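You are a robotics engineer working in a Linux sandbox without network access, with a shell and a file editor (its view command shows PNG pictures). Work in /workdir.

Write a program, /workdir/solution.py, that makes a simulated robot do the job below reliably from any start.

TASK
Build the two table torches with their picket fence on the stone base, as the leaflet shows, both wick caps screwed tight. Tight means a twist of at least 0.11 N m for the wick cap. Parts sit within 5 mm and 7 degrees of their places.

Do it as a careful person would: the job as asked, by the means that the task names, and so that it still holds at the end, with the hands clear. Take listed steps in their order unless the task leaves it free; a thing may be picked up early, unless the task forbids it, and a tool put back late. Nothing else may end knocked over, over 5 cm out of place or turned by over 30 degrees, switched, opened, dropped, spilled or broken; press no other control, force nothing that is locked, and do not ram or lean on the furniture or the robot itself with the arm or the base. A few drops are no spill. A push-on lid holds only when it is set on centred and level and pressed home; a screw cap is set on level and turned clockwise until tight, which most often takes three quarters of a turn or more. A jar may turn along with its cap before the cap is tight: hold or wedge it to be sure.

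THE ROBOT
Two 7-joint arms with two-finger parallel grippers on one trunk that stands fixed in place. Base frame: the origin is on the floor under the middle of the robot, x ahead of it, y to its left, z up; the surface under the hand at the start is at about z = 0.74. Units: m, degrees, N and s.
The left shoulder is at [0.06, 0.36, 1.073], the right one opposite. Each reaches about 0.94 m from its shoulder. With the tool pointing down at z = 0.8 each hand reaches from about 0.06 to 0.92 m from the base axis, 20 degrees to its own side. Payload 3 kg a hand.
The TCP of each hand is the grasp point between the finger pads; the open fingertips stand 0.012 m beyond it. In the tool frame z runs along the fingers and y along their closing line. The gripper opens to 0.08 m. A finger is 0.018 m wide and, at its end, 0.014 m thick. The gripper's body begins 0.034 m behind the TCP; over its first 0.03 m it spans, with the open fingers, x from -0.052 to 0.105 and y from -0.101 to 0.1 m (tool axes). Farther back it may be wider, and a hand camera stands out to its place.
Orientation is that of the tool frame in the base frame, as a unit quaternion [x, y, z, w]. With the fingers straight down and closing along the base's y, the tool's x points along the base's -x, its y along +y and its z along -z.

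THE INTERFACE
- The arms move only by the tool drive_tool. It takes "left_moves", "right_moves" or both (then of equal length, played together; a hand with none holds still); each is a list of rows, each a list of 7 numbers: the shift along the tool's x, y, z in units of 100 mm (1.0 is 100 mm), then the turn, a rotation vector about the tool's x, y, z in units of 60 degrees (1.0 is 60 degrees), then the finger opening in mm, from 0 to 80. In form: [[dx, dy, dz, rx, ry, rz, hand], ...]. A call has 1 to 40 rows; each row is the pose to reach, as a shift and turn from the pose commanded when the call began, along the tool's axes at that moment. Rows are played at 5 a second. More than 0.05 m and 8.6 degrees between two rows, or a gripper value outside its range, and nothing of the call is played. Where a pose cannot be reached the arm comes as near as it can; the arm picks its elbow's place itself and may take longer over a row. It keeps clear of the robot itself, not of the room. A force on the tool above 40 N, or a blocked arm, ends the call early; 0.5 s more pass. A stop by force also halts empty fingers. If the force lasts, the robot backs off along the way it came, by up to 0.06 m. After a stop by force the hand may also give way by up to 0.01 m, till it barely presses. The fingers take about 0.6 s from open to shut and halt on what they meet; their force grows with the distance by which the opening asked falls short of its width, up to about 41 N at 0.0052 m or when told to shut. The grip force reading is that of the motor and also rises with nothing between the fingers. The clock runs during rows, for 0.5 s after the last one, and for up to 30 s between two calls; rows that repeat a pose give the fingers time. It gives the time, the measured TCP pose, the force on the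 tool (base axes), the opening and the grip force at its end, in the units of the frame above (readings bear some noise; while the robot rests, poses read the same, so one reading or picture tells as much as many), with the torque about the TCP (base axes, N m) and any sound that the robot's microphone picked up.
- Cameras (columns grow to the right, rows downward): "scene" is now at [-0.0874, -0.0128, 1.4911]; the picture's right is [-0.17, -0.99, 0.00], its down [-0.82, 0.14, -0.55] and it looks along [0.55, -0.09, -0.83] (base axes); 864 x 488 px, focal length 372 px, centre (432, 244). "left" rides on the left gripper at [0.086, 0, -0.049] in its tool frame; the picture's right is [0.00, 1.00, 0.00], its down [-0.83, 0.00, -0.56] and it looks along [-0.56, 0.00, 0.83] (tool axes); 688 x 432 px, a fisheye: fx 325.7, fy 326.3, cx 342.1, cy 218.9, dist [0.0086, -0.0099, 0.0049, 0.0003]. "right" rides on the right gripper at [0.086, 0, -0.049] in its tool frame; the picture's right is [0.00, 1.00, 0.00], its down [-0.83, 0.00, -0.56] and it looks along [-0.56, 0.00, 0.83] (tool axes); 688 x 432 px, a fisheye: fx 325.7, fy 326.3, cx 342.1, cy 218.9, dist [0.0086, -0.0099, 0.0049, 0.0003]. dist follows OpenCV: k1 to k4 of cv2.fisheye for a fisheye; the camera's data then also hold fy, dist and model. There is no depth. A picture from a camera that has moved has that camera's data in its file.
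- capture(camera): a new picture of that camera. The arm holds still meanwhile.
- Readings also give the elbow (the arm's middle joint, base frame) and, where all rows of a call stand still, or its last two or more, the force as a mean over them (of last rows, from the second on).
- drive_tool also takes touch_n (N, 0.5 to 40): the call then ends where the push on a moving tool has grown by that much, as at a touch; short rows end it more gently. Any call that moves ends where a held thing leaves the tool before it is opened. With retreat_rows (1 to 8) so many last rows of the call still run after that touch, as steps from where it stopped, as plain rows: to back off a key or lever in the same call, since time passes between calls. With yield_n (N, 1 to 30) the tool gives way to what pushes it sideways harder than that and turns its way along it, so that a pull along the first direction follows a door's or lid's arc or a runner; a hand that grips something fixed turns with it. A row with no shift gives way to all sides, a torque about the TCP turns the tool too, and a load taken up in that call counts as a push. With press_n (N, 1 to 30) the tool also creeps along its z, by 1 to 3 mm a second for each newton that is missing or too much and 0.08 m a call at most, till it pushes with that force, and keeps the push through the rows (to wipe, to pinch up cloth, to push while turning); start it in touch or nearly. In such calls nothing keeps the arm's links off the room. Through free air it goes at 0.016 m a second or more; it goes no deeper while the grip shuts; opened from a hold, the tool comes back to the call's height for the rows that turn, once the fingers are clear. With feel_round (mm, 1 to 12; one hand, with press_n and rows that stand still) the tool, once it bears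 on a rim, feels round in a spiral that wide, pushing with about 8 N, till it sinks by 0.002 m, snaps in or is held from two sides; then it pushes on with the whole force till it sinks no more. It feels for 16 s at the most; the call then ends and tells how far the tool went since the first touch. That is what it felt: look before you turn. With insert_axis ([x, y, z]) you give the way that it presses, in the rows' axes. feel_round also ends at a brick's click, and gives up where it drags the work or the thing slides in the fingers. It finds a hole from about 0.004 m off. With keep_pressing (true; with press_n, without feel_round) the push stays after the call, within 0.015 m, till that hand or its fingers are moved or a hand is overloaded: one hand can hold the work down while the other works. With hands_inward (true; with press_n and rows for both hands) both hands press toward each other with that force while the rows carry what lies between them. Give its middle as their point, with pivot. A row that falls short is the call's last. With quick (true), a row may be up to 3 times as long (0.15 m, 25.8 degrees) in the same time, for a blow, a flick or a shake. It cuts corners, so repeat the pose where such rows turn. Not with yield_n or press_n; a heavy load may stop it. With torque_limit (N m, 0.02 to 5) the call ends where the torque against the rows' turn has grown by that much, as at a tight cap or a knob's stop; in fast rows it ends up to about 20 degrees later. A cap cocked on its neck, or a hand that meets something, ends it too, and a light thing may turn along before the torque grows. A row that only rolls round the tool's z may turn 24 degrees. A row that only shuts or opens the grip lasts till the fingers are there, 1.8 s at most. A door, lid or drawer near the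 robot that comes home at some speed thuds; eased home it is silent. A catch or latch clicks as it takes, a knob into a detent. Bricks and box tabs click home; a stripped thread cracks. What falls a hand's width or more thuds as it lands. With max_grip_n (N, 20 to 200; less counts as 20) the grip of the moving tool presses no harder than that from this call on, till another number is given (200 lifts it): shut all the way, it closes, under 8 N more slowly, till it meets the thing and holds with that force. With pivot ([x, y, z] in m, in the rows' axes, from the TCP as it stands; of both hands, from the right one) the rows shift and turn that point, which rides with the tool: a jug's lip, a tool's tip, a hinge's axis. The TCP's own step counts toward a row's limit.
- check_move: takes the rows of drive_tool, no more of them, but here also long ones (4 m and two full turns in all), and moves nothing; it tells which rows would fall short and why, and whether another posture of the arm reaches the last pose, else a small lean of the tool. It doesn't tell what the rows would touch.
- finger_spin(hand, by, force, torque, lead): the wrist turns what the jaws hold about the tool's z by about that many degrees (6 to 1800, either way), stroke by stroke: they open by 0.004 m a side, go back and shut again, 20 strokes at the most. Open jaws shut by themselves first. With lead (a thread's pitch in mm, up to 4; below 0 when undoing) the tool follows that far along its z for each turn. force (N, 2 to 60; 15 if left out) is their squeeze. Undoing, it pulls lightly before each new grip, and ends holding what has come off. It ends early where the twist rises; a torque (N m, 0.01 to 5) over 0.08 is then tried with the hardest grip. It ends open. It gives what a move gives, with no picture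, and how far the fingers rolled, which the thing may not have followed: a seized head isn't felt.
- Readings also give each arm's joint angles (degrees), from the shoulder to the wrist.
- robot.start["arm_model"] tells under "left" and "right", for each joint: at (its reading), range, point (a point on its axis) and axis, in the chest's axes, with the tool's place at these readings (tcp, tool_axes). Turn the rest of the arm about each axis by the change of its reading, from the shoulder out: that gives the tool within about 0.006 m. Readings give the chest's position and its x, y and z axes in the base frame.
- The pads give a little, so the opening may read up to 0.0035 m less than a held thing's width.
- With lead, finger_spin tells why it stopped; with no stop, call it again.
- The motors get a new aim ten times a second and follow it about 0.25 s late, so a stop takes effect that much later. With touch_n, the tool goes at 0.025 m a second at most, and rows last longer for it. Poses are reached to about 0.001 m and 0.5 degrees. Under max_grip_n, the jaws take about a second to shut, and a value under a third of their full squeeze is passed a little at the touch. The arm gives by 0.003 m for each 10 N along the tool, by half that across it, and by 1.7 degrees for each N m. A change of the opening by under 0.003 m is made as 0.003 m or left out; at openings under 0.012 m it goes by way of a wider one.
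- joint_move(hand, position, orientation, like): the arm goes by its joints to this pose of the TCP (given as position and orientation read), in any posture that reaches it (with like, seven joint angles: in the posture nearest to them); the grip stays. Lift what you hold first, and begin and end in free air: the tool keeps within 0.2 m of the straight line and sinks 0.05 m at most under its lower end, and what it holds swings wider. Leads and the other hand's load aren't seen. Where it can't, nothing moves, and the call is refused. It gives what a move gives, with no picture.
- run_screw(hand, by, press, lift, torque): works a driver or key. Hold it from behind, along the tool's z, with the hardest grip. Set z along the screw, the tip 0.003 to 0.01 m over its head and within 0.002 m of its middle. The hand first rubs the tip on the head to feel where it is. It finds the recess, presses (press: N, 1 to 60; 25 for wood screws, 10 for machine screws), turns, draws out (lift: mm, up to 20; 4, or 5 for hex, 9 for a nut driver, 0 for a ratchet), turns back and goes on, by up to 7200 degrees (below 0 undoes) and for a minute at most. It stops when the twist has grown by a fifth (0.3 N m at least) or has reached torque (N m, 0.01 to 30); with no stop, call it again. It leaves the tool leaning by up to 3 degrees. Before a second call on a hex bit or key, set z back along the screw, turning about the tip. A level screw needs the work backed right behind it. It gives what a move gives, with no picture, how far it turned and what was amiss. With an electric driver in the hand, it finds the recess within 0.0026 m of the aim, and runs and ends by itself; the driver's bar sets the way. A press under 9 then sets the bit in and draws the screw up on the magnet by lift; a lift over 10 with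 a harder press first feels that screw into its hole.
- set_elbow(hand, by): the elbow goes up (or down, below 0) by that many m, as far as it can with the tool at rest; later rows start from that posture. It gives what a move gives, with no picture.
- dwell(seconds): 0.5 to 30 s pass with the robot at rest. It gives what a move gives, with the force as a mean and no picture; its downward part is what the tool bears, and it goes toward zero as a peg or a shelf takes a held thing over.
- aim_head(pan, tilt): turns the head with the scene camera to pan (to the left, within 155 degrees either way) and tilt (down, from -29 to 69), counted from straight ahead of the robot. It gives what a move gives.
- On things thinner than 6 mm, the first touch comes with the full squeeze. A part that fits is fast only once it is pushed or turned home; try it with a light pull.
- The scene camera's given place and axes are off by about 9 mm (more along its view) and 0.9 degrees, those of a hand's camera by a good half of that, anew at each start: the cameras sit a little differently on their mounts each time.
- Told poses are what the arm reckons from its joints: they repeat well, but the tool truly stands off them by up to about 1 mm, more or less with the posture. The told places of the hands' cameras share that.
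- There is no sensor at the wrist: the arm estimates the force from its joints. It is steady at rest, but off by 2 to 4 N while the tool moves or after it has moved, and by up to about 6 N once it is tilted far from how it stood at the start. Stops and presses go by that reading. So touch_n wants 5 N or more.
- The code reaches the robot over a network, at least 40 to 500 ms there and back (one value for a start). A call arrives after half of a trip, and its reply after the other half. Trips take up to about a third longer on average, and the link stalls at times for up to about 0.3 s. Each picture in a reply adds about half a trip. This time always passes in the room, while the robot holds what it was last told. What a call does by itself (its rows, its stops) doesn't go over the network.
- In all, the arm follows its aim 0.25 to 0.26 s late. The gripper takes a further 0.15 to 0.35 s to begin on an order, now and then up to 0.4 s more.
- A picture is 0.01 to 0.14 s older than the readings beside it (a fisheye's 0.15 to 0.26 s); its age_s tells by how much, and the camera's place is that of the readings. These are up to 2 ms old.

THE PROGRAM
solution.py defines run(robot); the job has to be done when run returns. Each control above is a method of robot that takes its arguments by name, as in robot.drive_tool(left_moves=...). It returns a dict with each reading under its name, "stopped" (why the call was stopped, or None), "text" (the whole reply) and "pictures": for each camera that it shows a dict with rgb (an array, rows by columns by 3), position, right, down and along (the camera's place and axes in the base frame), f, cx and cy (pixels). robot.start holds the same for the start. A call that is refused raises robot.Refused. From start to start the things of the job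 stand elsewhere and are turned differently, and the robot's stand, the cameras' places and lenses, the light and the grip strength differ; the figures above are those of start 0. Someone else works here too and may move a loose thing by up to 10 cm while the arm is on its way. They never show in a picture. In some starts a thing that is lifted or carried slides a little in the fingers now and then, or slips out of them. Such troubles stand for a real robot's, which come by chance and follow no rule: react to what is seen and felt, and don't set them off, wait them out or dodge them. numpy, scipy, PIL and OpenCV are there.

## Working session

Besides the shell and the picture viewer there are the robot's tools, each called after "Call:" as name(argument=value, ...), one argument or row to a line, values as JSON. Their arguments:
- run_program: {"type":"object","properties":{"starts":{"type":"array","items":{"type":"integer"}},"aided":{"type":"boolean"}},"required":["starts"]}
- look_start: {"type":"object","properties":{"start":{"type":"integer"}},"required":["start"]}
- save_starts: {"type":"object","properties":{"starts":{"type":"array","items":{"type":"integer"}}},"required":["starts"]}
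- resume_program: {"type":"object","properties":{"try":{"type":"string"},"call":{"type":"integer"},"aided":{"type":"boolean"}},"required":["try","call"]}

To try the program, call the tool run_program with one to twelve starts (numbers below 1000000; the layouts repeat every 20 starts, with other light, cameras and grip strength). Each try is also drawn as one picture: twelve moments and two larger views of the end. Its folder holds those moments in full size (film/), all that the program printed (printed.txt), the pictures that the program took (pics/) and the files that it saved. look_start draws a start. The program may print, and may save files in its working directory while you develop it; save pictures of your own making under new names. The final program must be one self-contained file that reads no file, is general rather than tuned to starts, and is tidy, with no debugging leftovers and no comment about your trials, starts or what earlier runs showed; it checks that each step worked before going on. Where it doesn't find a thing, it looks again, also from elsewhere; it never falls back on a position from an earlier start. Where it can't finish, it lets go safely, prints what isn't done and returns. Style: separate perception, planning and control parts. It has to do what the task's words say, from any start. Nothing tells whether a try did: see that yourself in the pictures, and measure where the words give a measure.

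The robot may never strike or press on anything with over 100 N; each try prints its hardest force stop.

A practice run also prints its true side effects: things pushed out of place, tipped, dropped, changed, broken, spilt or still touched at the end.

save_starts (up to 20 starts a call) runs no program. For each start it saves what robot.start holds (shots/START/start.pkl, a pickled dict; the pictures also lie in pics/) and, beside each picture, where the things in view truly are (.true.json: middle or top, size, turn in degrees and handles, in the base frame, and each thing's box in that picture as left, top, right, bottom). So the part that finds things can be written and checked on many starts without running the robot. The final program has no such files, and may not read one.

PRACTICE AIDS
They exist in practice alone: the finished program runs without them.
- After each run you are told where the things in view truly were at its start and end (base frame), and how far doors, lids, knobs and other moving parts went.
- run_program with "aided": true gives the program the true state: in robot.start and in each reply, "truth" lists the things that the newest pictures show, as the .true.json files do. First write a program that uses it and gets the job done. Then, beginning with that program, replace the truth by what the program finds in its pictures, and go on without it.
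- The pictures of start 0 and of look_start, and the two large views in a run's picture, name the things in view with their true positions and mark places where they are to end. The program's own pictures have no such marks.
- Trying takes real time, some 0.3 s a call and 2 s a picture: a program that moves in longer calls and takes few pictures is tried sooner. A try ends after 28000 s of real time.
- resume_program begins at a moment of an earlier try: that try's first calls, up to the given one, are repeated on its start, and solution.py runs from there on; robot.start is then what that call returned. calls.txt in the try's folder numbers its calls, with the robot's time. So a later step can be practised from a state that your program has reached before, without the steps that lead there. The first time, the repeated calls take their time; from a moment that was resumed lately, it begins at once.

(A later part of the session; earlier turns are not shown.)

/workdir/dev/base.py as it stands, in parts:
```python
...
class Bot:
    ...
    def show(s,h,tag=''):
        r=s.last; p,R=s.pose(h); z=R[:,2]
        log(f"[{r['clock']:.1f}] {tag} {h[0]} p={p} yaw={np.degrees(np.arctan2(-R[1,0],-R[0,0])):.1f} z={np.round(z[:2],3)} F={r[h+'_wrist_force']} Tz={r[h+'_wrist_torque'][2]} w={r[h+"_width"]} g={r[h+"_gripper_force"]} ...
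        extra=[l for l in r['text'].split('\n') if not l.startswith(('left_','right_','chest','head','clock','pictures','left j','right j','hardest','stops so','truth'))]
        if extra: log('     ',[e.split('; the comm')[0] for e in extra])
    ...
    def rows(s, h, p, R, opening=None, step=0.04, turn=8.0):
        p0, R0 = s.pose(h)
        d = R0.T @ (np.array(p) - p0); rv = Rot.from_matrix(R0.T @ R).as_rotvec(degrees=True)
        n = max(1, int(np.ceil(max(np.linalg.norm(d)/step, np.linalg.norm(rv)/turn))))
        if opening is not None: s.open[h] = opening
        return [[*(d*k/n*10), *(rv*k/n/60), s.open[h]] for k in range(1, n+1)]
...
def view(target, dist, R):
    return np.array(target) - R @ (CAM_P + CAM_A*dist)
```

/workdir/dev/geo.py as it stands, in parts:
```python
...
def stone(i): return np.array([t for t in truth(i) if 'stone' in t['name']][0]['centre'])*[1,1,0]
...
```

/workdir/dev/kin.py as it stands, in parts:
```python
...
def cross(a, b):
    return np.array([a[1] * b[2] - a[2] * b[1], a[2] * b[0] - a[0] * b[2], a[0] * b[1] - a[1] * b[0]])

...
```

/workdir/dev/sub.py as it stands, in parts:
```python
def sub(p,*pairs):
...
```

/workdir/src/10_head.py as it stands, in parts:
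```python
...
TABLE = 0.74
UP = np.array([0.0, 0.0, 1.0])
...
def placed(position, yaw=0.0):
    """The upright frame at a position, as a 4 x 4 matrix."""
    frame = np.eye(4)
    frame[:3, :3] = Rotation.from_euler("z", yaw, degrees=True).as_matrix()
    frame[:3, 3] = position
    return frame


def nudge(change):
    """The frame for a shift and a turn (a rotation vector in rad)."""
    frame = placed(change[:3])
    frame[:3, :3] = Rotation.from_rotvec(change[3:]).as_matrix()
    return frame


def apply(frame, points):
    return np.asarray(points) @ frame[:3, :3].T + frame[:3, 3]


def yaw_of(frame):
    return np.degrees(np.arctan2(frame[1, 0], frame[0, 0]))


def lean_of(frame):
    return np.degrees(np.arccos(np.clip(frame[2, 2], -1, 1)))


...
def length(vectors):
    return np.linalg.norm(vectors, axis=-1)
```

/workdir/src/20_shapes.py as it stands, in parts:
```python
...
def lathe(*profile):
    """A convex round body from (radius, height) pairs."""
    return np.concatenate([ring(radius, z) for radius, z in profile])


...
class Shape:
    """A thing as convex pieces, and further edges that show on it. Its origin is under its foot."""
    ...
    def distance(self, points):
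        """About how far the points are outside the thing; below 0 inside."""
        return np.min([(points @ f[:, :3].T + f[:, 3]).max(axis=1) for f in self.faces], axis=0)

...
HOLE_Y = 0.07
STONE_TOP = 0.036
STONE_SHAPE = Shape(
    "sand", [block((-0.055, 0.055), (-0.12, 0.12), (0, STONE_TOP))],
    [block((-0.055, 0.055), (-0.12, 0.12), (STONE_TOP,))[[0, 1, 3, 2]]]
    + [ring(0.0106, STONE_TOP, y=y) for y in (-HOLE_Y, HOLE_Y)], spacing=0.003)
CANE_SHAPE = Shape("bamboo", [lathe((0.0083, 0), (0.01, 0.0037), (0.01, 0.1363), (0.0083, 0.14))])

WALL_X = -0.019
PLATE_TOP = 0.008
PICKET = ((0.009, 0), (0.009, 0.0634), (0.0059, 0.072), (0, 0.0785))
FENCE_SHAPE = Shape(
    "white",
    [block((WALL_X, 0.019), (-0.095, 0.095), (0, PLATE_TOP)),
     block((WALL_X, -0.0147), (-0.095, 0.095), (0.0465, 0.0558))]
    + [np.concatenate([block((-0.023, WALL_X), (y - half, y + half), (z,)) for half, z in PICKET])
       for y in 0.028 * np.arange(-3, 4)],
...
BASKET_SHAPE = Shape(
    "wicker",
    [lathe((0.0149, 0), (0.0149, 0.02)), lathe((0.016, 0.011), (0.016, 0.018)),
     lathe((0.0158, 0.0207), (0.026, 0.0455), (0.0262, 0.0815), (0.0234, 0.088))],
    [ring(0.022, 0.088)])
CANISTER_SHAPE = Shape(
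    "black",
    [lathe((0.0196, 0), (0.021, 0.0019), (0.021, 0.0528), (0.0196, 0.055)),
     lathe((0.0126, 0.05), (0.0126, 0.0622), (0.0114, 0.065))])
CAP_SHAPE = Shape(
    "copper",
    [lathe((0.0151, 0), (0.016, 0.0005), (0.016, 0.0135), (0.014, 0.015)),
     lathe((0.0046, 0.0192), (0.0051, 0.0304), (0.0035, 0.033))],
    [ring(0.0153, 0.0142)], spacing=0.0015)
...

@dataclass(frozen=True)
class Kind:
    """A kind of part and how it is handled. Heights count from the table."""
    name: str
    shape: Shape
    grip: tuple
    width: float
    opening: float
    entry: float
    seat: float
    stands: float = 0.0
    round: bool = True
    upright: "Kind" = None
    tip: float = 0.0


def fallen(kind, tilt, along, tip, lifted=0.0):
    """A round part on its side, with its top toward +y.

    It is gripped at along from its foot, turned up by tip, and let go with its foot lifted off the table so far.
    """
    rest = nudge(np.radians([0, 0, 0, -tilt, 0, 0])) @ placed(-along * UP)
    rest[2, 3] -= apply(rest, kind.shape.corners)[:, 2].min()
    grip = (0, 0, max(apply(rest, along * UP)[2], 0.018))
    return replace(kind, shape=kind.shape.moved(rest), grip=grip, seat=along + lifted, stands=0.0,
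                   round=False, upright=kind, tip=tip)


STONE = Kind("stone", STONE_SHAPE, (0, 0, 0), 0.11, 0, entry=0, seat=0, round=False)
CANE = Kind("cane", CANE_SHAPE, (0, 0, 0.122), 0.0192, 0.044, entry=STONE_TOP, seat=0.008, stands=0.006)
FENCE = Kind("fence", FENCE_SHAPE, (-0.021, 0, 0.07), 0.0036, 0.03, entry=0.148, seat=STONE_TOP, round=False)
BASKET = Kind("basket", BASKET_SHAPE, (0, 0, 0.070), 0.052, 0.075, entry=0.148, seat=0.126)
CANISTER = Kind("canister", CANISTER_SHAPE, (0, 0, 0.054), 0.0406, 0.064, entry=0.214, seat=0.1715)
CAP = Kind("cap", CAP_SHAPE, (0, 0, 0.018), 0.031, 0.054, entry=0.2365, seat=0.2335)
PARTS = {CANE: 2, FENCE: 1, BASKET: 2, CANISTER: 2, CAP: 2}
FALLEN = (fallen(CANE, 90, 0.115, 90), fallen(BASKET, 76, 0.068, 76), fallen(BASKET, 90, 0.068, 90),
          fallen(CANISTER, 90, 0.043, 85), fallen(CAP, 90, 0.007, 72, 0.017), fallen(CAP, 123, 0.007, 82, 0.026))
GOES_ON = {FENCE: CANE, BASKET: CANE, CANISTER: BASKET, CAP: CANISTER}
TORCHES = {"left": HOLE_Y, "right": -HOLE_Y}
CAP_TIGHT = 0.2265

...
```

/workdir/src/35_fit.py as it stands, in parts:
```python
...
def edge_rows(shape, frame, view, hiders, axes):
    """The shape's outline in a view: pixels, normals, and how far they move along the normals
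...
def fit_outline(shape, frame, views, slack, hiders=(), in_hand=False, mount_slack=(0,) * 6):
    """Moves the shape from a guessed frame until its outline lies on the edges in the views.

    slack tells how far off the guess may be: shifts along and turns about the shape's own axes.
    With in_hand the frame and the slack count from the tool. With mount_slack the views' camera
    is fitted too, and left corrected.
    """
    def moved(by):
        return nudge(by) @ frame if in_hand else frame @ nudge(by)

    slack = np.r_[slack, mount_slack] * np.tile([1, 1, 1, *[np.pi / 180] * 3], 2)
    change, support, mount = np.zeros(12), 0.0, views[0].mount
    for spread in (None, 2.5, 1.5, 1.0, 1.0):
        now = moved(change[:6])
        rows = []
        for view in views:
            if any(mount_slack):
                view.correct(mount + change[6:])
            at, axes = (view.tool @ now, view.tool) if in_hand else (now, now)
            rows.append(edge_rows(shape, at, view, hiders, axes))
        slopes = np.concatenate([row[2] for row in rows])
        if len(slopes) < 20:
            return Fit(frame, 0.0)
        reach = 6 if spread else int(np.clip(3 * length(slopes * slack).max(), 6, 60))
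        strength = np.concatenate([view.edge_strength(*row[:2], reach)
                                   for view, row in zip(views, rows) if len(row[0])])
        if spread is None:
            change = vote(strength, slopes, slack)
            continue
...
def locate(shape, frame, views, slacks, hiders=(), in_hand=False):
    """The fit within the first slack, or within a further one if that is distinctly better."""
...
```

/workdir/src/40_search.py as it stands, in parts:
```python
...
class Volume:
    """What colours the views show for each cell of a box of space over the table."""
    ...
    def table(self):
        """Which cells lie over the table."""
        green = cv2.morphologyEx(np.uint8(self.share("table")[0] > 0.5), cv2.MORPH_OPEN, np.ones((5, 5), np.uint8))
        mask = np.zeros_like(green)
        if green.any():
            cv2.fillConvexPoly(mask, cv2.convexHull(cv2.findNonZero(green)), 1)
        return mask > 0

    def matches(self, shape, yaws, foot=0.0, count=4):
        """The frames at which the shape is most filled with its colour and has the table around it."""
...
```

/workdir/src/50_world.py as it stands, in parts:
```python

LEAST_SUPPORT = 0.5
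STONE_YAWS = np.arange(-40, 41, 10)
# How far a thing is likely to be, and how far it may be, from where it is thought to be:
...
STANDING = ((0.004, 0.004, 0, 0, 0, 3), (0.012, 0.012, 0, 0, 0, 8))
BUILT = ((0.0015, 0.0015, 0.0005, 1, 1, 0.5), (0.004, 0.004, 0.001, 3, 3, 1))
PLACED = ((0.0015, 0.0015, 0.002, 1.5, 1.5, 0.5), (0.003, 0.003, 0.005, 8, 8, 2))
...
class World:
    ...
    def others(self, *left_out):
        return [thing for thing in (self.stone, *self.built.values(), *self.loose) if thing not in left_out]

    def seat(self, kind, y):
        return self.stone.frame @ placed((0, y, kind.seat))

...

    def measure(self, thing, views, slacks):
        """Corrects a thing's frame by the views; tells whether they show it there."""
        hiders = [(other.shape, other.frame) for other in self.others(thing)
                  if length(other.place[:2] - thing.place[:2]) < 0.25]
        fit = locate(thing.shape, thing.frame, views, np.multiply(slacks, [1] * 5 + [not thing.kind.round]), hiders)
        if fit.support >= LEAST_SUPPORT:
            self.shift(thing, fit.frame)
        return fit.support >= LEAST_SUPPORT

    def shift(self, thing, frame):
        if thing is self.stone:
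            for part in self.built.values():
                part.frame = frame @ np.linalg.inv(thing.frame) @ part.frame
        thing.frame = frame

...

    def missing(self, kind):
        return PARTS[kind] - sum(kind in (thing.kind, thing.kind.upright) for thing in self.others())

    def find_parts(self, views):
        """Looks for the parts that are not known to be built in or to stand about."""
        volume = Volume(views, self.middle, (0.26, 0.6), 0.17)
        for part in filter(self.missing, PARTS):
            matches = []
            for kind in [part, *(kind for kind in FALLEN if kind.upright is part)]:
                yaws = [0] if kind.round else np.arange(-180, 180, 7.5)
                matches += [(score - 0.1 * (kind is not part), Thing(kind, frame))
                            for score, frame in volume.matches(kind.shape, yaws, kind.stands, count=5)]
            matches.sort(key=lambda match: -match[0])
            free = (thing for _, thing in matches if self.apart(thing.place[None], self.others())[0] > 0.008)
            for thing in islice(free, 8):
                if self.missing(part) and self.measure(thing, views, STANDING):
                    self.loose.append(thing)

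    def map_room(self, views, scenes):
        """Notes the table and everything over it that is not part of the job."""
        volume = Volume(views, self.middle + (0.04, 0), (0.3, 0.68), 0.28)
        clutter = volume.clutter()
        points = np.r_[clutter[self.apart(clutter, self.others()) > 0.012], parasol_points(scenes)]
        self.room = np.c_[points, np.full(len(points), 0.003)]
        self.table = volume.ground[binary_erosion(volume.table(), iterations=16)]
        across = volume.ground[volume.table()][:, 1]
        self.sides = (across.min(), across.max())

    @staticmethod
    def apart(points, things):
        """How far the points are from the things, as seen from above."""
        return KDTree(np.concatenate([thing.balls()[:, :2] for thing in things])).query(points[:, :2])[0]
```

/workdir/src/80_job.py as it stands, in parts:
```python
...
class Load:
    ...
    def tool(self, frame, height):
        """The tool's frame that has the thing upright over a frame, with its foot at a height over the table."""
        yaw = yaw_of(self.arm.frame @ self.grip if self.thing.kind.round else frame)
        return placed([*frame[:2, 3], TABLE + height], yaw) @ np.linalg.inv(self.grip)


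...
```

```bash
cd /workdir; cat dev/trace.py dev/lib.py dev/t_find.py dev/t_plan.py dev/t_up.py dev/x_top.py dev/lg.sh dev/sub.py
```

```text
# ---- development trace
import time as _time, traceback as _tb, json as _json
np.set_printoptions(precision=1, suppress=True, linewidth=200)
_LOG = open('log.txt', 'w'); _S = dict(clock=0, truth=[], n=0)
def log(*a): _print('[%d %.0f]' % (_S['n'], _S['clock']), *a, file=_LOG, flush=True)
_print = print
def print(*a): log('PRINT', *a); _print(*a)
class _Spy:
    def __init__(s, r): s.r = r; s.start = r.start; s.Refused = r.Refused
    def __getattr__(s, name):
        def f(**k):
            _S['n'] += 1
            try: r = getattr(s.r, name)(**k)
            except s.r.Refused as e: log('REFUSED', name, e); raise
            _S['clock'] = r.get('clock', _S['clock'])
            if r.get('truth'): _S['truth'] = r['truth']['things'] if isinstance(r['truth'], dict) else r['truth']
            if name == 'capture': log('  capture', k['camera'])
            return r
        return f
_call = Arm.call
def _c(s, control, **k):
    out = _call(s, control, **k); r = s.reading; h = s.hand; st = s.stance
    extra = [l.split('; the comm')[0] for l in r['text'].split('\n') if not l.startswith(('left_', 'right_', 'left j', 'right j', 'chest', 'head', 'clock', 'pictures', 'hardest', 'stops so', 'truth'))]
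    log('  %s %s%s p=%s yaw %.1f pit %.1f w=%.1f F=%s j=%s' % (h[0], control[:5], ' T' * ('touch_n' in k), st.place * 1000, st.yaw, st.pitch, s.width * 1000, r[h + '_wrist_force'] + ([r[q + '_wrist_torque'][2] for q in SIDES] if abs(st.place[2] - SCREW_Z) < .003 else []), s.joints.round().astype(int).tolist()), *extra)
    return out
Arm.call = _c
def _err(shape, frame):
    name = [k.name + '_f' * bool(k.upright) for k in (STONE, *PARTS, *FALLEN) if k.shape is shape]; name = (name + ['fingers'])[0]
    c = apply(frame, (-0.002 * (name == 'fence'), 0, shape.height / 2))
    T = [t for t in _S['truth'] if t['name'].split()[-1] == name]
    if not T: return ''
    t = min(T, key=lambda t: length(np.array(t['centre']) - c))
    return 'ERR %s tilt %s' % ((c - t['centre']) * 1000, t.get('tilt'))
_fit = fit_outline
def fit_outline(shape, frame, views, slack, hiders=(), in_hand=False, **k):
    f = _fit(shape, frame, views, slack, hiders, in_hand, **k)
    name = ([q.name + ('_%d' % (FALLEN.index(q)) if q.upright else '') for q in (STONE, *PARTS, *FALLEN) if q.shape is shape] + ['fingers'])[0]; f.mount = views[0].mount if k else np.zeros(6)
    W = views[-1].tool @ f.frame if in_hand else f.frame
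    d = f.frame @ np.linalg.inv(frame) if in_hand else np.linalg.inv(frame) @ f.frame
    log('    fit', name, 'HELD' * in_hand, 'n%d sup %.2f at' % (len(views), f.support), W[:3, 3] * 1000, 'lean %.1f yaw %.1f' % (lean_of(W), yaw_of(W)), 'by', d[:3, 3] * 1000, Rotation.from_matrix(d[:3, :3]).as_rotvec(degrees=True), _err(shape, W), *([f.mount[:3] * 1000, np.degrees(f.mount[3:]).round(2).tolist()] if k else []))
    _FITS.append(dict(n=_S['n'], name=name, frame=W.tolist(), held=bool(in_hand), views=len(views), support=float(f.support), mount=f.mount.tolist()))
    return f
_FITS = []
def _wrap(cls, name, tell):
    g = getattr(cls, name)
    def f(s, *a, **k):
        t = _time.process_time(); out = g(s, *a, **k); log('#', name, tell(s, out, *a), 'cpu %.1f' % (_time.process_time() - t)); return out
    setattr(cls, name, f)
_wrap(Planner, 'transfer', lambda s, p, th, *a: (th.kind.name, (th.place - s.world.stone.place)[:2] * 100, p and '%s pitch %d yaw %d %d cost %.2f via %d%d%d' % (p.hand, p.grasp.pitch, p.grasp.yaw, p.release.yaw, p.cost, len(p.to_grasp) > 1, len(p.to_release) > 1, len(p.to_park) > 1)))
_wrap(Planner, 'screwing', lambda s, p, *a: p and (p.holder, p.ready.yaw))
_wrap(World, 'find_parts', lambda s, o, *a: [(t.kind.name + '_f' * bool(t.kind.upright), ((t.place - s.stone.place)[:2] * 100).round().tolist()) for t in s.loose])
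_wrap(World, 'map_room', lambda s, o, *a: (len(s.room), (np.array(s.sides) - s.middle[1]) * 1000, np.save('room%d.npy' % _S['n'], s.room.astype(np.float32))))
_wrap(Job, 'insert', lambda s, o, *a: (s.load.thing.kind.name, 'foot-seat %.1f' % (1000 * (s.load.foot - s.load.thing.kind.seat))))
_run = run
def run(robot):
    try: _run(_Spy(robot))
    except Exception: log(_tb.format_exc()); raise
    finally: _json.dump(_FITS, open('fits.json', 'w')); log('END cpu %.0f' % _time.process_time())
import glob,json,os,sys,time,pickle
for _f in sorted(glob.glob('/workdir/src/*.py')): exec(compile(open(_f).read(),_f,'exec'))
np.set_printoptions(precision=4, suppress=True, linewidth=200)
from sheet import sheet
def pic(p):
    c=json.load(open(p[:-4]+'.json')); c['rgb']=cv2.imread(p)[:,:,::-1].copy(); return c
CAM=np.eye(4); CAM[:3,:3]=np.array([[0,1,0],[-.8276,0,-.5613],[-.5613,0,.8276]]).T; CAM[:3,3]=[.086,0,-.049]
def vload(p):
    v=View(pic(p)); v.name=p
    if 'scene' not in p: v.tool=v.told@np.linalg.inv(CAM)
    return v
def draw(view,items,scale=1,crop=None,hiders=()):
    im=cv2.resize(view.rgb[:,:,::-1],None,fx=scale,fy=scale,interpolation=cv2.INTER_CUBIC); allp=[]
    for k,(shape,frame) in enumerate(items):
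        px,_,_=edge_rows(shape,frame,view,hiders,frame); px=(px+.5)*scale-.5; allp.append(px)
        for x,y in px: cv2.circle(im,(int(x*16),int(y*16)),14 if scale>1 else 8,[(255,0,255),(255,255,0),(0,0,255)][k%3],-1,cv2.LINE_AA,4)
    if crop:
        P=np.concatenate(allp)
        if len(P)==0: P=np.zeros((1,2))
        c=((P.min(0)+P.max(0))/2).astype(int); im=cv2.getRectSubPix(im,crop,(float(c[0]),float(c[1])))
    return im[::-1,::-1].copy() if view.fisheye is not None else im
def things(run): 
    T={}
    for t in json.load(open(run+'/truth.json')): T.setdefault(t['name'].split()[-1],[]).append(t)
    return T
def hand_views(run,h): return [vload(p) for p in sorted(glob.glob(f'{run}/pics/*_{h}.png')) if '/000_' not in p]
def calibrated(run):
    T=things(run); c=np.array(T['stone'][0]['centre']); F=placed([c[0],c[1],TABLE]); out={}
    for h in ('left','right'):
        V=hand_views(run,h)
        f=fit_outline(STONE.shape,F,V,(.004,.004,.0005,.05,.05,1),mount_slack=(.004,.004,.005,.4,.4,.4))
        for v in V: v.correct(f.mount)
        out[h]=V
    return T,out
def rectify(view,origin,ex,ey,xr,yr,res=0.0002,grid=0.01):
    X,Y=np.meshgrid(np.arange(xr[0],xr[1],res),np.arange(yr[1],yr[0],-res))
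    im=cv2.remap(view.rgb[:,:,::-1].copy(),view.project(origin+X[...,None]*ex+Y[...,None]*ey).astype(np.float32),None,cv2.INTER_CUBIC)
    im=(255*(im/255.)**0.7).astype(np.uint8)
    for x in np.arange(np.ceil(xr[0]/grid)*grid,xr[1],grid):
        for y in np.arange(np.ceil(yr[0]/grid)*grid,yr[1],grid):
            p=(int(round((x-xr[0])/res)),int(round((yr[1]-y)/res))); cv2.drawMarker(im,p,(0,0,255) if abs(x)<1e-6 or abs(y)<1e-6 else (255,255,0),0,5,1)
    return im
RUNS=[r for r in sorted(glob.glob('/workdir/runs/013_*')) if os.path.exists(r+'/truth.json')]
KD={k.name:k for k in (STONE,*PARTS)}; KD.update({k.name+'_%d'%i:k for i,k in enumerate(FALLEN)}); SH={n:k.shape for n,k in KD.items()}
def true_frame(name,t):
    o=np.array(t['centre']); o[2]=t['foot_top_z'][0]; F=placed(o,t['yaw']+90 if name in('fence','stone','holder') else 0)
    return F@placed([.002,0,0]) if name=='fence' else F
# t_find.py run... : first survey of each run, offline
from show import *
from geo import truth
def survey_views(run,k=0):
    M,F=mounts(run); ns=sorted({f['n'] for f in F if f['views']>=10}); n=ns[k]
    C=[int(l.split('[')[1].split()[0]) for l in open(run+'/log.txt') if '  capture' in l]; cnt=max(f['views'] for f in F if f['n']==n)
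    V=[getview(run,c,M) for c in [c for c in C if c<=n][-cnt:]]
    for v in V: v.hiders=[(fingers_shape(.08),v.tool)]
    return V,[f for f in F if f['n']==n]
if __name__=='__main__':
  for r in sys.argv[1:]:
   for run in glob.glob('/workdir/runs/'+r):
    V,F=survey_views(run); w=World(); w.stone=Thing(STONE,np.array([f for f in F if f['name']=='stone'][-1]['frame'])); w.middle=w.stone.place[:2]
    T=truth(int(run.split('start')[1])%20); sup=[]; _l=locate
    import lib
    def spy(*a,**k):
        f=_l(*a,**k); sup.append(round(float(f.support),2)); return f
    lib.locate=spy; t=time.time(); w.find_parts(V); lib.locate=_l
    print(run[-12:],'%.1fs'%(time.time()-t),sup)
    print('  ',*['%s %s'%(th.kind.name,min(((apply(th.frame,(-.002*(th.kind is FENCE),0,0))-t['centre'])[:2]*1000 for t in T if t['name'].endswith(th.kind.name)),key=length).round().astype(int)) for th in w.loose])
from lib import *
from geo import start,truth,stone
from types import SimpleNamespace as NS
LIKE=eval(os.environ.get('LIKE','(-25,-15,25,135,5,60,0)'))
def boxpts(F,sx,sy,h):
    g=np.stack(np.meshgrid(np.linspace(-sx/2,sx/2,int(sx/.01)+1),np.linspace(-sy/2,sy/2,int(sy/.01)+1),np.linspace(0,h,int(h/.01)+1)),-1).reshape(-1,3)
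    g=g[(np.abs(g[:,0])>sx/2-1e-6)|(np.abs(g[:,1])>sy/2-1e-6)|(g[:,2]>h-1e-6)]; return apply(F,g)
def synth(i,shift=(0,0)):
    T={}
    for t in truth(i): t=dict(t); t['centre']=np.array(t['centre'])+[*shift,0]; T.setdefault(t['name'].split()[-1],[]).append(t)
    c=T['stone'][0]['centre']; P=[]; T.setdefault('leaflet',[dict(centre=c+[.32,-.27,0],yaw=-90,size=[.42,.193])])
    for n,h in (('leaflet',.25),('holder',.03)):
        t=T[n][0]; P.append(boxpts(placed([*t['centre'][:2],TABLE],t['yaw']),*t['size'][:2],h))
    P.append(boxpts(placed([c[0]+.15,c[1]+.38,TABLE]),.14,.22,.02)); u=np.random.default_rng(0).normal(size=(1200,3)); P.append(u/length(u)[:,None]*[.06,.095,.07]+[c[0]+.145,c[1]+.38,.80])
    rim,d=trace(np.array([(.105,.7,0),(.116,.314,0),(.2,.2,0),(.568,-.234,0),(.9,.7,0)])+[c[0],c[1],PARASOL_RIM],.012)
    P+=[rim+r*(np.cross(UP,d)+UP) for r in (0,.02,.04,.06)]
    P=np.concatenate(P); P=P[P[:,0]<c[0]+.3]
    w=NS(room=np.c_[P,np.full(len(P),.003)],sides=(c[1]-.555,c[1]+.62),stone=Thing(STONE,true_frame('stone',T['stone'][0])))
    w.loose=[Thing(k,true_frame(k.name,t)) for k in PARTS for t in T.get(k.name,[])]
    st=start(i); K={h:Kinematics(st,h) for h in SIDES}; parked={}
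    for h in SIDES:
        q=np.array(LIKE,float); parked[h]=K[h].follow(q,glide(K[h].forward(q)[0],park_stance(h,c).frame))[-1]
    return w,Planner({h:NS(kinematics=K[h],park=park_stance(h,c),parked=parked[h]) for h in SIDES},w)
if __name__=='__main__':
  for i in map(int,sys.argv[1:]):
    w,pl=synth(i); built=[w.stone]; loose=list(w.loose); print('start',i,w.stone.place[:2],len(loose),pl.parked['right'].round())
    for k in PARTS:
        for th,y in zip(sorted([t for t in loose if t.kind is k],key=lambda t:-t.place[1]),(HOLE_Y,-HOLE_Y) if k.round else (0,)):
            goal=w.stone.frame@placed([0,y,k.seat]); loose.remove(th); t=time.time(); p=pl.transfer(th,goal,built+loose)
            print('  %8s'%k.name,(th.place-w.stone.place)[:2].round(2),'NONE' if p is None else '%5s pitch %3d yaw %4d %4d cost %.2f via %d%d%d'%(p.hand,p.grasp.pitch,p.grasp.yaw,p.release.yaw,p.cost,len(p.to_grasp)>1,len(p.to_release)>1,len(p.to_park)>1),'%.1fs'%(time.time()-t),end='')
            built.append(Thing(k,goal))
            if k is CAP:
                t=time.time(); s=pl.screwing(goal[:3,3],built+loose); print('  screw',s and (s.holder,s.ready.yaw,s.grip.yaw),'%.1fs'%(time.time()-t),end='')
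            print()
from t_plan import *
rng=np.random.default_rng(int(sys.argv[1]))
for i in map(int,sys.argv[1:]):
    w,pl=synth(i); c=w.stone.place; w.middle=c[:2]; w.apart=World.apart
    w.table=np.stack(np.meshgrid(np.arange(c[0]-.12,c[0]+.26,CELL),np.arange(c[1]-.475,c[1]+.54,CELL),indexing='ij'),-1).reshape(-1,2)
    for k in FALLEN:
        old=[t for t in w.loose if t.kind is k.upright][rng.integers(2)]; order=list(PARTS); j=order.index(k.upright)
        others=[w.stone]+[t for t in w.loose if order.index(t.kind)>j]+[Thing(q,w.stone.frame@placed([0,y,q.seat])) for q in order[:j] for y in ((HOLE_Y,-HOLE_Y) if q.round else (0,))]+[Thing(k.upright,w.stone.frame@placed([0,HOLE_Y,k.upright.seat]))]
        for _ in range(50):
            th=Thing(k,placed([*old.place[:2]+rng.normal(size=2)*.035,TABLE],rng.uniform(-180,180)))
            if w.apart(th.balls(),others).min()>.005 and cdist(th.balls()[:,:2],w.room[w.room[:,2]<.8,:2]).min()>.005: break
        t=time.time(); p=pl.stand_up(th,others); how='direct'
        if not p: p=pl.lay_ready(th,others); how='lay %s'%(p and round(yaw_of(p.goal)))
        print(i,k.name,k.tip,(th.place-c)[:2].round(2),round(yaw_of(th.frame)),how,p and '%s y%d p%d -> y%d p%d at %s cost %.1f'%(p.hand,p.grasp.yaw,p.grasp.pitch,p.release.yaw,p.release.pitch,(p.release.place-c)[:2].round(2),p.cost),'%.0fs'%(time.time()-t),flush=True)
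def _x(robot):
    job = Job(robot); job.survey(); w = job.world; rng = np.random.default_rng(int(robot.start['left_position'][0] * 1e5))
    for kind in (CANE, BASKET, CANISTER, CAP, CAP):
        try:
            th = [t for t in w.loose if t.kind is kind and not getattr(t, 'done', 0)][0]; th.done = 1
            plan = job.planner.aside(th, w.others(th))
            if not plan: log('NOPLAN', kind.name); continue
            job.pick(th, plan); arm = job.load.arm; r = plan.release
            tilt = replace(r, pitch=-{CANE: 20, BASKET: 32, CANISTER: 45, CAP: 60}[kind], yaw=r.yaw)
            yaw = -SIDES[arm.hand] * float(rng.uniform(60, 200)); tilt = replace(tilt, yaw=yaw).raised(.075 if kind is CAP else .015)
            arm.fly(tilt.at(TRAVEL_Z), tilt); arm.set_fingers(kind.opening); job.load = None; th.frame = plan.goal; w.loose.append(th)
            arm.lift(.05); job.withdraw(plan)
        except Trouble as e: log('TOPPLE', e); job.clear_hands()
    look_ahead(robot); _json.dump(_S['truth'], open('truth.json', 'w'))
    job.survey(); job.make_room(); job.survey()
_run = _x
#!/bin/bash
# lg.sh run [pattern]
grep -E "${2:-PRINT|REFUSED|Traceback|Error|# insert|END|leant}" /workdir/runs/$1/log.txt | sed 's/stopped in row \([0-9]*\) ([a-z]* hand):/stop\1/; s/the force on the tool changed by as much as was asked/touch/; s/  */ /g' | cut -c1-${3:-170}
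def sub(p,*pairs):
    p='/workdir/'+p; s=open(p).read()
    for a,b in pairs:
        if isinstance(a,tuple):
            i=s.index(a[0]); j=s.index(a[1],i) if a[1] else len(s); s=s[:i]+b+s[j:]
        else:
            assert s.count(a)==1,(p,a,s.count(a))
            s=s.replace(a,b)
    open(p,'w').write(s)
```

```bash
cd /workdir/dev; cat show.py replay.py; time python3 t_find.py '020*'
```

```text
# show.py run n n n ... : pictures of call n with the fits made after them
from lib import *
def mounts(run):
    F=json.load(open(run+'/fits.json')); M=[f['mount'] for f in F if any(f['mount'])]; k=4 if len(M)>=8 else 1
    if os.path.exists(run+'/mount.json'): M,k=json.load(open(run+'/mount.json')),1
    return dict(left=np.array(M[k-1]),right=np.array(M[2*k-1])),F
def getview(run,n,M):
    C=[int(l.split('[')[1].split()[0]) for l in open(run+'/log.txt') if '  capture' in l]; p=sorted((q for q in glob.glob(f'{run}/pics/*.png') if '/000_' not in q),key=lambda q:int(q.split('/')[-1].split('_')[0]))[C.index(n)]; v=vload(p); h=p[:-4].split('_')[-1]
    if h in M: v.correct(M[h])
    return v
if __name__=='__main__':
    run=glob.glob('/workdir/runs/'+sys.argv[1])[0]; M,F=mounts(run); ims=[]; full='full' in sys.argv; only=[a for a in sys.argv[2:] if a in SH]
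    for n in [int(a) for a in sys.argv[2:] if a.isdigit()]:
        v=getview(run,n,M); m=min(f['n'] for f in F if f['n']>=n)
        it=[(SH[f['name']],np.array(f['frame'])) for f in F if f['n']==m and (not only or f['name'] in only) and not (f['held'] and m!=n)]
        im=draw(v,it,1) if full else draw(v,it,2,(500,600)); cv2.putText(im,str(n),(5,20),0,.7,(255,255,255),2); ims.append(im)
    sheet(ims,'/workdir/view/a.png',cols=2 if full else 3)
# held fits of earlier runs: (run, n, name, views, first guess)
from show import *
import re
def nums(s): return np.array([float(x) for x in s.split()])
def held_cases(pat,only=None):
  for run in sum((sorted(glob.glob('/workdir/runs/'+p)) for p in pat),[]):
    M,F=mounts(run); F=[f for f in F if f['held']]; i=0; caps=[]; seen=set(); w=0; fresh=True
    for l in open(run+'/log.txt'):
        n=int(l[1:].split()[0]) if l[0]=='[' else 0
        if '  capture' in l: caps.append(n)
        if m:=re.search(r' w=(\S+)',l): w=float(m[1])/1000; fresh|=w>.0545 or (' T ' in l and w>.025 and 'stop' not in l and False)
        if '# transfer' in l: fresh=True
        if m:=re.match(r'.*fit (\w+) HELD n(\d) .* by \[([^]]*)\] \[([^]]*)\](?: ERR \[([^]]*)\])?',l):
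            f=F[i]; i+=1
            if not fresh: continue
            fresh=False
            if only and m[1] not in only: continue
            V=[getview(run,c,M) for c in caps[-int(m[2]):]]
            for v in V: v.hiders=[(fingers_shape(round(w,3)),v.tool)]
            W=np.array(f['frame']); g=np.linalg.inv(nudge(np.r_[nums(m[3])/1000,np.radians(nums(m[4]))]))@np.linalg.inv(V[-1].tool)@W
            yield run.split('/')[-1],n,m[1],V,g
def delta(f,g):
    d=f@np.linalg.inv(g); return np.r_[d[:3,3]*1000,Rotation.from_matrix(d[:3,:3]).as_rotvec(degrees=True)]
def crop(v,shape,W,s=1.6,w=170):
    im=cv2.resize(v.rgb[:,:,::-1],None,fx=s,fy=s,interpolation=cv2.INTER_CUBIC); im=(255*(im/255.)**.7).astype(np.uint8)
    px=(edge_rows(shape,W,v,(),W)[0]+.5)*s-.5
    for x,y in px: cv2.circle(im,(int(x*16),int(y*16)),14,(255,0,255),-1,cv2.LINE_AA,4)
    c=int((px[:,0].min()+px[:,0].max())/2); return im[:int(365*s),c-w:c+w][::-1,::-1].copy()
if __name__=='__main__':
    np.set_printoptions(precision=1); ims=[]
    for run,n,name,V,g in held_cases(sys.argv[2:],sys.argv[1].split(',')):
        fs=[fit_outline(SH[name],g,V,s,in_hand=True) for s in HELD]; f=locate(SH[name],g,V,HELD,in_hand=True)
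        print(run,n,name,*['%.2f %s'%(q.support,delta(q.frame,g)) for q in fs],'->',int(np.allclose(f.frame,fs[-1].frame)))
        ims.append(crop(V[-1],SH[name],V[-1].tool@f.frame,1.3,125))
    sheet(ims,'/workdir/view/a.png',cols=6)
020_start101 9.6s [0.66, 0.7, 0.71, 0.75, 0.75, 0.79, 0.8, 0.76, 0.81]
   cane [0 0] cane [1 0] fence [0 1] basket [1 0] basket [0 1] canister [1 1] canister [1 1] cap [1 1] cap [1 1]
020_start112 10.1s [0.82, 0.78, 0.73, 0.79, 0.71, 0.92, 0.79, 0.8, 0.75]
   cane [0 0] cane [-1  0] fence [ 0 -2] basket [-1  0] basket [0 0] canister [-1 -2] canister [ 0 -1] cap [-1 -2] cap [-1 -1]
020_start104 9.7s [0.68, 0.6, 0.82, 0.75, 0.74, 0.87, 0.91, 0.88, 0.9]
   cane [0 0] cane [ 1 -1] fence [ 1 -1] basket [0 0] basket [1 0] canister [ 2 -1] canister [ 1 -2] cap [ 1 -2] cap [ 1 -1]
020_start105 10.2s [0.79, 0.82, 0.38, 0.74, 0.78, 0.82, 0.92, 0.93, 0.89, 0.91]
   cane [ 0 -1] cane [ 0 -1] fence [-1 -1] basket [0 0] basket [0 0] canister [ 0 -2] canister [-1 -2] cap [ 0 -2] cap [ 0 -2]
020_start109 10.9s [0.55, 0.67, 0.35, 0.8, 0.73, 0.7, 0.88, 0.95, 0.89, 0.86]
   cane [-1  1] cane [-1  0] fence [-1 -1] basket [-1  1] basket [0 1] canister [-1  0] canister [ 0 -1] cap [-1  0] cap [-1 -1]
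020_start100 10.6s [0.59, 0.52, 0.35, 0.71, 0.79, 0.81, 0.9, 0.83, 0.8, 0.91]
   cane [0 2] cane [0 2] fence [0 0] basket [0 1] basket [0 0] canister [ 2 -2] canister [ 1 -1] cap [ 1 -2] cap [ 1 -2]
020_start118 10.8s [0.7, 0.7, 0.66, 0.68, 0.75, 0.7, 0.74, 0.81, 0.8]
   cane [0 0] cane [0 0] fence [0 0] basket [0 1] basket [1 0] canister [0 1] canister [0 0] cap [-1  0] cap [-1  0]
020_start117 9.7s [0.74, 0.66, 0.66, 0.73, 0.84, 0.71, 0.63, 0.8, 0.76]
   cane [-1  0] cane [0 1] fence [-1  0] basket [0 2] basket [1 1] canister [ 0 -1] canister [ 0 -2] cap [-1 -1] cap [-1 -1]
real	1m24.105s
user	1m54.153s
sys	0m0.825s
```

```bash
cd /workdir/runs; for r in 017_start0 018_start* 020_start100 020_start109; do echo == $r; grep -B1 -A3 "left the tool" $r/log.txt | sed 's/ j=\[[^]]*\]//; s/  */ /g' | grep -v "fit " | cut -c1-190 | head -14; done
```

```text
== 017_start0
[35 64] l drive p=[400.5 223.2 869.7] yaw -60.0 pit 0.1 w=19.1 F=[-1.4, -0.7, 0.7]
[36 66] l drive p=[401.1 223.5 904.7] yaw -60.0 pit 0.1 w=0.0 F=[-0.4, 1.7, -0.1] stopped in row 8 (left hand): the held thing left the tool
[37 67] l drive p=[401.1 223.5 904.7] yaw -60.0 pit 0.1 w=19.9 F=[-0.6, 1.6, -0.2]
[38 71] l drive p=[ 477.8 333.4 1079.6] yaw -0.1 pit -0.1 w=19.9 F=[-0.5, 0.4, -2.2]
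[39 72] l drive p=[ 456.8 333.1 1080.9] yaw 0.1 pit -19.6 w=19.9 F=[-0.7, 1.2, -0.4]
--
[87 164] l drive p=[398.7 287.7 904.4] yaw 0.0 pit 0.1 w=18.3 F=[-0.9, 0.1, -0.2]
[88 165] l drive p=[ 403.5 257.6 1055.8] yaw -0.0 pit 0.0 w=0.0 F=[-1.2, 1.8, -0.2] heard: thud stopped in row 5 (left hand): the held thing left the tool
[89 167] l drive p=[ 403.7 257.5 1055.7] yaw -0.0 pit 0.0 w=19.9 F=[-1.3, 0.4, -1.0]
[90 169] l drive p=[ 477. 332.6 1080.1] yaw 0.0 pit 0.0 w=19.9 F=[-1.1, 1.3, 0.0]
[91 170] l drive p=[ 457.9 333. 1080. ] yaw -0.0 pit -19.9 w=19.9 F=[-1.6, 2.2, -0.1]
--
[137 259] r drive p=[299.5 61.6 845. ] yaw -75.7 pit 0.2 w=3.6 F=[-0.8, 0.4, -2.2]
[138 260] r drive p=[299.9 61.8 995.1] yaw -75.6 pit -0.1 w=0.0 F=[0.6, -0.2, -1.6] heard: thud stopped in row 4 (right hand): the held thing left the tool
== 018_start0
== 018_start20
== 018_start3
[176 216] capture left
[177 217] l drive p=[525.9 185. 899.7] yaw -29.8 pit -0.1 w=0.0 F=[-0.3, 0.8, -1.9] stopped in row 4 (left hand): the held thing left the tool
[178 217] capture left
[178 217] SLIP 7 cane 1.4s h10 dz0 dxy1 t1 w19.2 f36 | 2.9s h20 dz0 dxy1 t0 w19.2 f36 | 4.2s h30 dz-30 dxy2 t0 w0.0 f27 | LOST
[179 219] l drive p=[525.9 185. 899.6] yaw -29.8 pit -0.1 w=43.8 F=[-0.3, 0.5, -2.1]
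--
[288 352] capture right
[289 353] r drive p=[ 389.1 -214.8 841.5] yaw -0.2 pit 0.2 w=30.6 F=[-0.9, -0.5, 0.7] stopped in row 4 (right hand): the held thing left the tool
[290 353] capture right
[290 353] SLIP 12 canister 1.4s h10 dz-0 dxy0 t1 w40.6 f36 | 2.9s h20 dz-0 dxy1 t1 w40.6 f36 | 4.2s h30 dz-0 dxy0 t0 w40.6 f36 | 5.5s h45 dz-56 dxy39 t89 w30.6 f0 | LOST
[291 356] r drive T p=[ 388.7 -214.8 796.9] yaw 0.3 pit 0.2 w=0.0 F=[-0.4, -0.6, -0.3]
== 018_start40
== 020_start100
[123 254] l drive p=[ 540.2 221.5 1054.6] yaw 45.2 pit 11.9 w=52.4 F=[0.8, -1.1, -1.7]
[124 256] l drive p=[ 503. 91.5 1055.2] yaw 45.0 pit 12.0 w=0.0 F=[1.7, -1.5, -1.4] heard: thud stopped in row 5 (left hand): the held thing left the tool
[125 257] l drive p=[ 503. 91.8 1055.2] yaw 45.0 pit 11.9 w=20.0 F=[1.8, -1.3, -1.8]
[126 260] l drive p=[ 474.5 340.8 1079.7] yaw -0.0 pit 0.0 w=20.0 F=[-1.0, -2.5, -2.0]
[127 261] l drive p=[ 454.9 340.7 1080.1] yaw 0.1 pit -20.1 w=20.0 F=[-0.8, -0.5, 0.1]
--
[157 324] r drive p=[ 549.7 -299.9 1055.1] yaw -0.1 pit 0.3 w=40.6 F=[1.7, 0.5, -0.9]
[158 327] r drive p=[ 548.6 -299.6 833.9] yaw -0.1 pit -0.3 w=30.6 F=[0.7, 0.2, -1.2] stopped in row 14 (right hand): the held thing left the tool
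[159 329] r drive p=[ 553.8 -246. 1054.7] yaw -0.1 pit -0.0 w=0.0 F=[1.0, -1.1, -0.4]
[160 333] r drive p=[ 554.2 -246.5 834.2] yaw 0.0 pit -0.1 w=0.0 F=[1.4, -0.5, 0.3]
[161 337] r drive T p=[ 555. -245.5 792.1] yaw -0.0 pit 0.2 w=0.0 F=[1.4, 0.2, -0.2]
== 020_start109
[69 168] l drive p=[ 492.3 288.6 1054.2] yaw -0.2 pit -0.2 w=19.1 F=[-0.8, -0.9, -0.7]
[70 171] l drive p=[ 501. -39.3 1055.9] yaw -0.1 pit 0.2 w=0.0 F=[-1.1, 1.2, -1.2] heard: thud stopped in row 12 (left hand): the held thing left the tool
[71 173] l drive p=[ 500.8 -39.5 1056. ] yaw -0.1 pit 0.2 w=20.2 F=[-1.0, 0.6, -0.4]
[72 176] l drive p=[ 549.7 379.4 1081.1] yaw -0.1 pit 0.2 w=20.2 F=[-1.2, -0.4, -0.1]
[73 177] l drive p=[ 538.8 379.9 1079.6] yaw 0.1 pit -20.0 w=20.2 F=[-0.8, 1.4, 0.0]
--
[121 290] l drive p=[658.4 151.4 757.8] yaw -104.9 pit -11.8 w=31.0 F=[-1.2, -1.5, 0.1]
[122 296] l drive p=[658.3 151.2 980.7] yaw -104.9 pit -11.9 w=0.0 F=[-0.6, -1.6, -0.7] heard: thud stopped in row 33 (left hand): the held thing left the tool
[123 298] l drive p=[658.3 151.1 980.4] yaw -104.9 pit -11.8 w=20.2 F=[-0.4, -2.1, -0.9]
[124 302] l drive p=[ 549.4 378.8 1080.7] yaw -0.1 pit 0.1 w=20.2 F=[-0.3, -0.1, -2.0]
[125 304] l drive p=[ 539.1 380.5 1079.5] yaw 0.3 pit -20.0 w=20.2 F=[1.6, 0.7, -0.8]
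```

```bash
cd /workdir; cp -r src /workdir/dev/src_020b; cd dev; cat > /tmp/e1.py <<'EOF'
from sub import sub
sub('src/20_shapes.py',
(('@dataclass(frozen=True)\nclass Kind:', None), '''@dataclass(frozen=True)
class Kind:
    """A kind of part and how it is handled. Heights count from the table."""
    name: str
    shape: Shape
    grip: tuple             # where the fingers take it, in its own frame
    width: float            # between the fingers
    opening: float          # of the fingers round it
    entry: float            # the height at which it begins to go onto its seat
    seat: float
    stands: float = 0.0     # the height of its foot where it is laid out
    round: bool = True
    lies: tuple = ()        # the leans at which it rests when it has fallen over
    handle: float = 0.0     # how far from its foot the fingers take it then
    most_tip: float = 90.0  # how far the hand need turn it up


STONE = Kind("stone", STONE_SHAPE, (0, 0, 0), 0.11, 0, entry=0, seat=0, round=False)
CANE = Kind("cane", CANE_SHAPE, (0, 0, 0.122), 0.0192, 0.044, entry=STONE_TOP, seat=0.008, stands=0.006,
            lies=(90,), handle=0.115)
FENCE = Kind("fence", FENCE_SHAPE, (-0.021, 0, 0.07), 0.0036, 0.03, entry=0.148, seat=STONE_TOP, round=False)
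BASKET = Kind("basket", BASKET_SHAPE, (0, 0, 0.070), 0.052, 0.075, entry=0.148, seat=0.126,
              lies=(76, 90), handle=0.068)
CANISTER = Kind("canister", CANISTER_SHAPE, (0, 0, 0.054), 0.0406, 0.064, entry=0.214, seat=0.1715,
                lies=(90,), handle=0.043, most_tip=85)
CAP = Kind("cap", CAP_SHAPE, (0, 0, 0.018), 0.031, 0.054, entry=0.2365, seat=0.2335,
           lies=(90, 123), handle=0.007, most_tip=78)
TORCHES = {"left": HOLE_Y, "right": -HOLE_Y}
# The parts in the leaflet's order, with their seats along the stone.
PARTS = {kind: TORCHES if kind.round else {"picket": 0.0} for kind in (CANE, FENCE, BASKET, CANISTER, CAP)}
GOES_ON = {FENCE: CANE, BASKET: CANE, CANISTER: BASKET, CAP: CANISTER}
CAP_TIGHT = 0.2265
LOWEST_GRIP = 0.018


@dataclass(eq=False)
class Thing:
    kind: Kind
    frame: np.ndarray

    @property
    def shape(self):
        return self.kind.shape

    @property
    def place(self):
        return self.frame[:3, 3]

    @property
    def middle(self):
        return apply(self.frame, self.shape.height / 2 * UP)

    @property
    def lowest(self):
        """The height of its lowest point over the table."""
        return apply(self.frame, self.shape.corners)[:, 2].min() - TABLE

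    @property
    def fallen(self):
        return self.kind.round and lean_of(self.frame) > 8

    @property
    def heading(self):
        """The way its x points, or its foot if it has fallen."""
        return np.degrees(np.arctan2(-self.frame[1, 2], -self.frame[0, 2])) if self.fallen else yaw_of(self.frame)

    @property
    def grip(self):
        """The point at which the fingers take it."""
        point = apply(self.frame, self.kind.handle * UP if self.fallen else self.kind.grip)
        return np.r_[point[:2], max(point[2], TABLE + LOWEST_GRIP)]

    def balls(self):
        return np.c_[apply(self.frame, self.shape.balls[:, :3]), self.shape.balls[:, 3]]

    def upright(self):
        """The thing as it stands on the table once it has settled on its foot."""
        return Thing(self.kind, placed([*self.place[:2], TABLE], yaw_of(self.frame)))

    def set_on(self, spot, turn=0.0, tip=0.0):
        """The thing as it touches the table with its grip over a spot, turned about the vertical and tipped up."""
        hinge = np.cross(self.frame[:3, 2], UP)
        tipped = nudge(np.r_[0, 0, 0, np.radians(tip) * hinge / max(length(hinge), 1e-9)])
        there = Thing(self.kind, placed([*spot[:2], TABLE], turn) @ tipped @ placed(-self.grip) @ self.frame)
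        there.frame[2, 3] -= there.lowest
        return there

    def gripped(self, tool):
        """Its frame from a tool once the fingers have centred it and set it square."""
        frame = np.linalg.inv(tool) @ self.frame
        axis = frame[:3, 2]
        square = nudge(np.r_[0, 0, 0, Rotation.align_vectors(axis * (1, 0, 1), axis)[0].as_rotvec()])
        frame = square @ frame
        frame[1, 3] -= apply(frame, self.kind.grip)[1]
        return frame
'''),
('WALL_X = -0.019\n', '''# What a cane stands in, be it its holder or the stone.
SOCKET_SHAPE = Shape("sand", [lathe((0.018, -0.006), (0.018, 0.026))])

WALL_X = -0.019
'''))
sub('src/35_fit.py',
('''    slack tells how far off the guess may be: shifts along and turns about the shape's own axes.
    With in_hand the frame and the slack count from the tool. With mount_slack the views' camera
    is fitted too, and left corrected.
    """
    def moved(by):
        return nudge(by) @ frame if in_hand else frame @ nudge(by)
''','''    slack tells how far off the guess may be: shifts along and turns about level axes at its foot.
    With in_hand the frame and the slack count from the tool. With mount_slack the views' camera
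    is fitted too, and left corrected.
    """
    def moved(by):
        return axes @ nudge(by) @ np.linalg.inv(axes) @ frame

    axes = np.eye(4) if in_hand else placed(frame[:3, 3], yaw_of(frame))'''),
('''            at, axes = (view.tool @ now, view.tool) if in_hand else (now, now)
            rows.append(edge_rows(shape, at, view, hiders, axes))
''','''            base = view.tool if in_hand else np.eye(4)
            rows.append(edge_rows(shape, base @ now, view, hiders, base @ axes @ nudge(change[:6])))
'''))
sub('src/50_world.py',
('LEAST_SUPPORT = 0.5\n','LEAST_SUPPORT, SURE_SUPPORT = 0.5, 0.62\n'),
('BUILT = (','ASKEW = (*STANDING, (0.006, 0.006, 0.006, 8, 8, 5))\nBUILT = ('),
(('    def measure(self, thing','    def shift('),'''    def due(self, thing):
        """The vacant seat for a loose part that is nearest to it, as y along the stone."""
        vacant = [y for y in PARTS[thing.kind].values() if (thing.kind, y) not in self.built]
        return min(vacant, key=lambda y: length(self.seat(thing.kind, y)[:3, 3] - thing.place))

    def rate(self, thing, views, slacks):
        """Corrects a thing's frame if the views show it near there; tells how much of its outline they show."""
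        hiders = [(other.shape, other.frame) for other in self.others(thing)
                  if length(other.place[:2] - thing.place[:2]) < 0.25]
        if thing.kind is CANE and not thing.fallen:
            hiders.append((SOCKET_SHAPE, thing.frame))
        turns = thing.fallen or not thing.kind.round
        fit = locate(thing.shape, thing.frame, views, np.multiply(slacks, [1] * 5 + [turns]), hiders)
        if fit.support >= LEAST_SUPPORT:
            self.shift(thing, fit.frame)
        return fit.support

    def measure(self, thing, views, slacks):
        """Corrects a thing's frame by the views; tells whether they show it there."""
        return self.rate(thing, views, slacks) >= LEAST_SUPPORT

'''),
(('    def missing(self','    def map_room'),'''    def missing(self, kind):
        return len(PARTS[kind]) - sum(thing.kind is kind for thing in self.others())

    def is_new(self, thing):
        """Whether a part of its kind is missing, and no known thing is in its place."""
        return self.missing(thing.kind) and all(
            other.shape.distance(apply(np.linalg.inv(other.frame), [thing.middle]))[0] > 0.006 for other in self.others())

    def guesses(self, volume, kind, leans, feet, count):
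        """The likeliest places for a part that rests at one of these leans and heights."""
        found = []
        for lean, foot in product(leans, feet):
            rest = nudge(np.radians([0, 0, 0, -lean, 0, 0])) @ placed(-kind.shape.height / 2 * UP)
            rest[2, 3] -= apply(rest, kind.shape.corners)[:, 2].min()
            yaws = [0] if kind.round and not lean else np.arange(-180, 180, 7.5)
            found += [(score, Thing(kind, frame @ rest))
                      for score, frame in volume.matches(kind.shape.moved(rest), yaws, foot, count=5)]
        found.sort(key=lambda match: -match[0])
        return islice(filter(self.is_new, (thing for _, thing in found)), count)

    def find_parts(self, views):
        """Looks for the missing parts: first as they are laid out, then as they may have come down."""
        volume = Volume(views, self.middle + (0.04, 0), (0.3, 0.62), 0.2)
        for kind in filter(self.missing, PARTS):
            for thing in self.guesses(volume, kind, [0], [kind.stands], 5):
                if self.rate(thing, views, STANDING) >= SURE_SUPPORT and self.is_new(thing):
                    self.loose.append(thing)
        rated = [(self.rate(thing, views, ASKEW), thing) for kind in filter(self.missing, PARTS)
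                 for thing in self.guesses(volume, kind, [0, *kind.lies], [0, STONE_TOP], 8)]
        for support, thing in sorted(rated, key=lambda pair: -pair[0]):
            if support >= LEAST_SUPPORT and self.is_new(thing):
                self.loose.append(thing)

    def find_seated(self, views, kind, y):
        """Looks whether a missing part has come down on this seat."""
        for height in np.arange(0, kind.entry - kind.seat + 0.005, 0.008):
            thing = Thing(kind, placed(height * UP) @ self.seat(kind, y))
            if self.missing(kind) and self.rate(thing, views, PLACED) >= SURE_SUPPORT:
                self.loose.append(thing)
                return

'''))
EOF
python3 /tmp/e1.py; sed -n '/^def fit_outline/,/^def locate/p' ../src/35_fit.py | head -32
```

```text
def fit_outline(shape, frame, views, slack, hiders=(), in_hand=False, mount_slack=(0,) * 6):
    """Moves the shape from a guessed frame until its outline lies on the edges in the views.

    slack tells how far off the guess may be: shifts along and turns about the shape's own axes.
    With in_hand the frame and the slack count from the tool. With mount_slack the views' camera
    is fitted too, and left corrected.
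    """
    def moved(by):
        return nudge(by) @ frame if in_hand else frame @ nudge(by)

    slack = np.r_[slack, mount_slack] * np.tile([1, 1, 1, *[np.pi / 180] * 3], 2)
    change, support, mount = np.zeros(12), 0.0, views[0].mount
    for spread in (None, 2.5, 1.5, 1.0, 1.0):
        now = moved(change[:6])
        rows = []
        for view in views:
            if any(mount_slack):
                view.correct(mount + change[6:])
            at, axes = (view.tool @ now, view.tool) if in_hand else (now, now)
            rows.append(edge_rows(shape, at, view, hiders, axes))
        slopes = np.concatenate([row[2] for row in rows])
        if len(slopes) < 20:
            return Fit(frame, 0.0)
        reach = 6 if spread else int(np.clip(3 * length(slopes * slack).max(), 6, 60))
        strength = np.concatenate([view.edge_strength(*row[:2], reach)
                                   for view, row in zip(views, rows) if len(row[0])])
        if spread is None:
            change = vote(strength, slopes, slack)
            continue
        offsets, peaks = nearest_edges(strength, 1.5 * spread)
        step, scaled = np.zeros(12), slopes * slack
        for _ in range(5):Traceback (most recent call last):
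  File "/tmp/e1.py", line 1, in <module>
    from sub import sub
ModuleNotFoundError: No module named 'sub'
```

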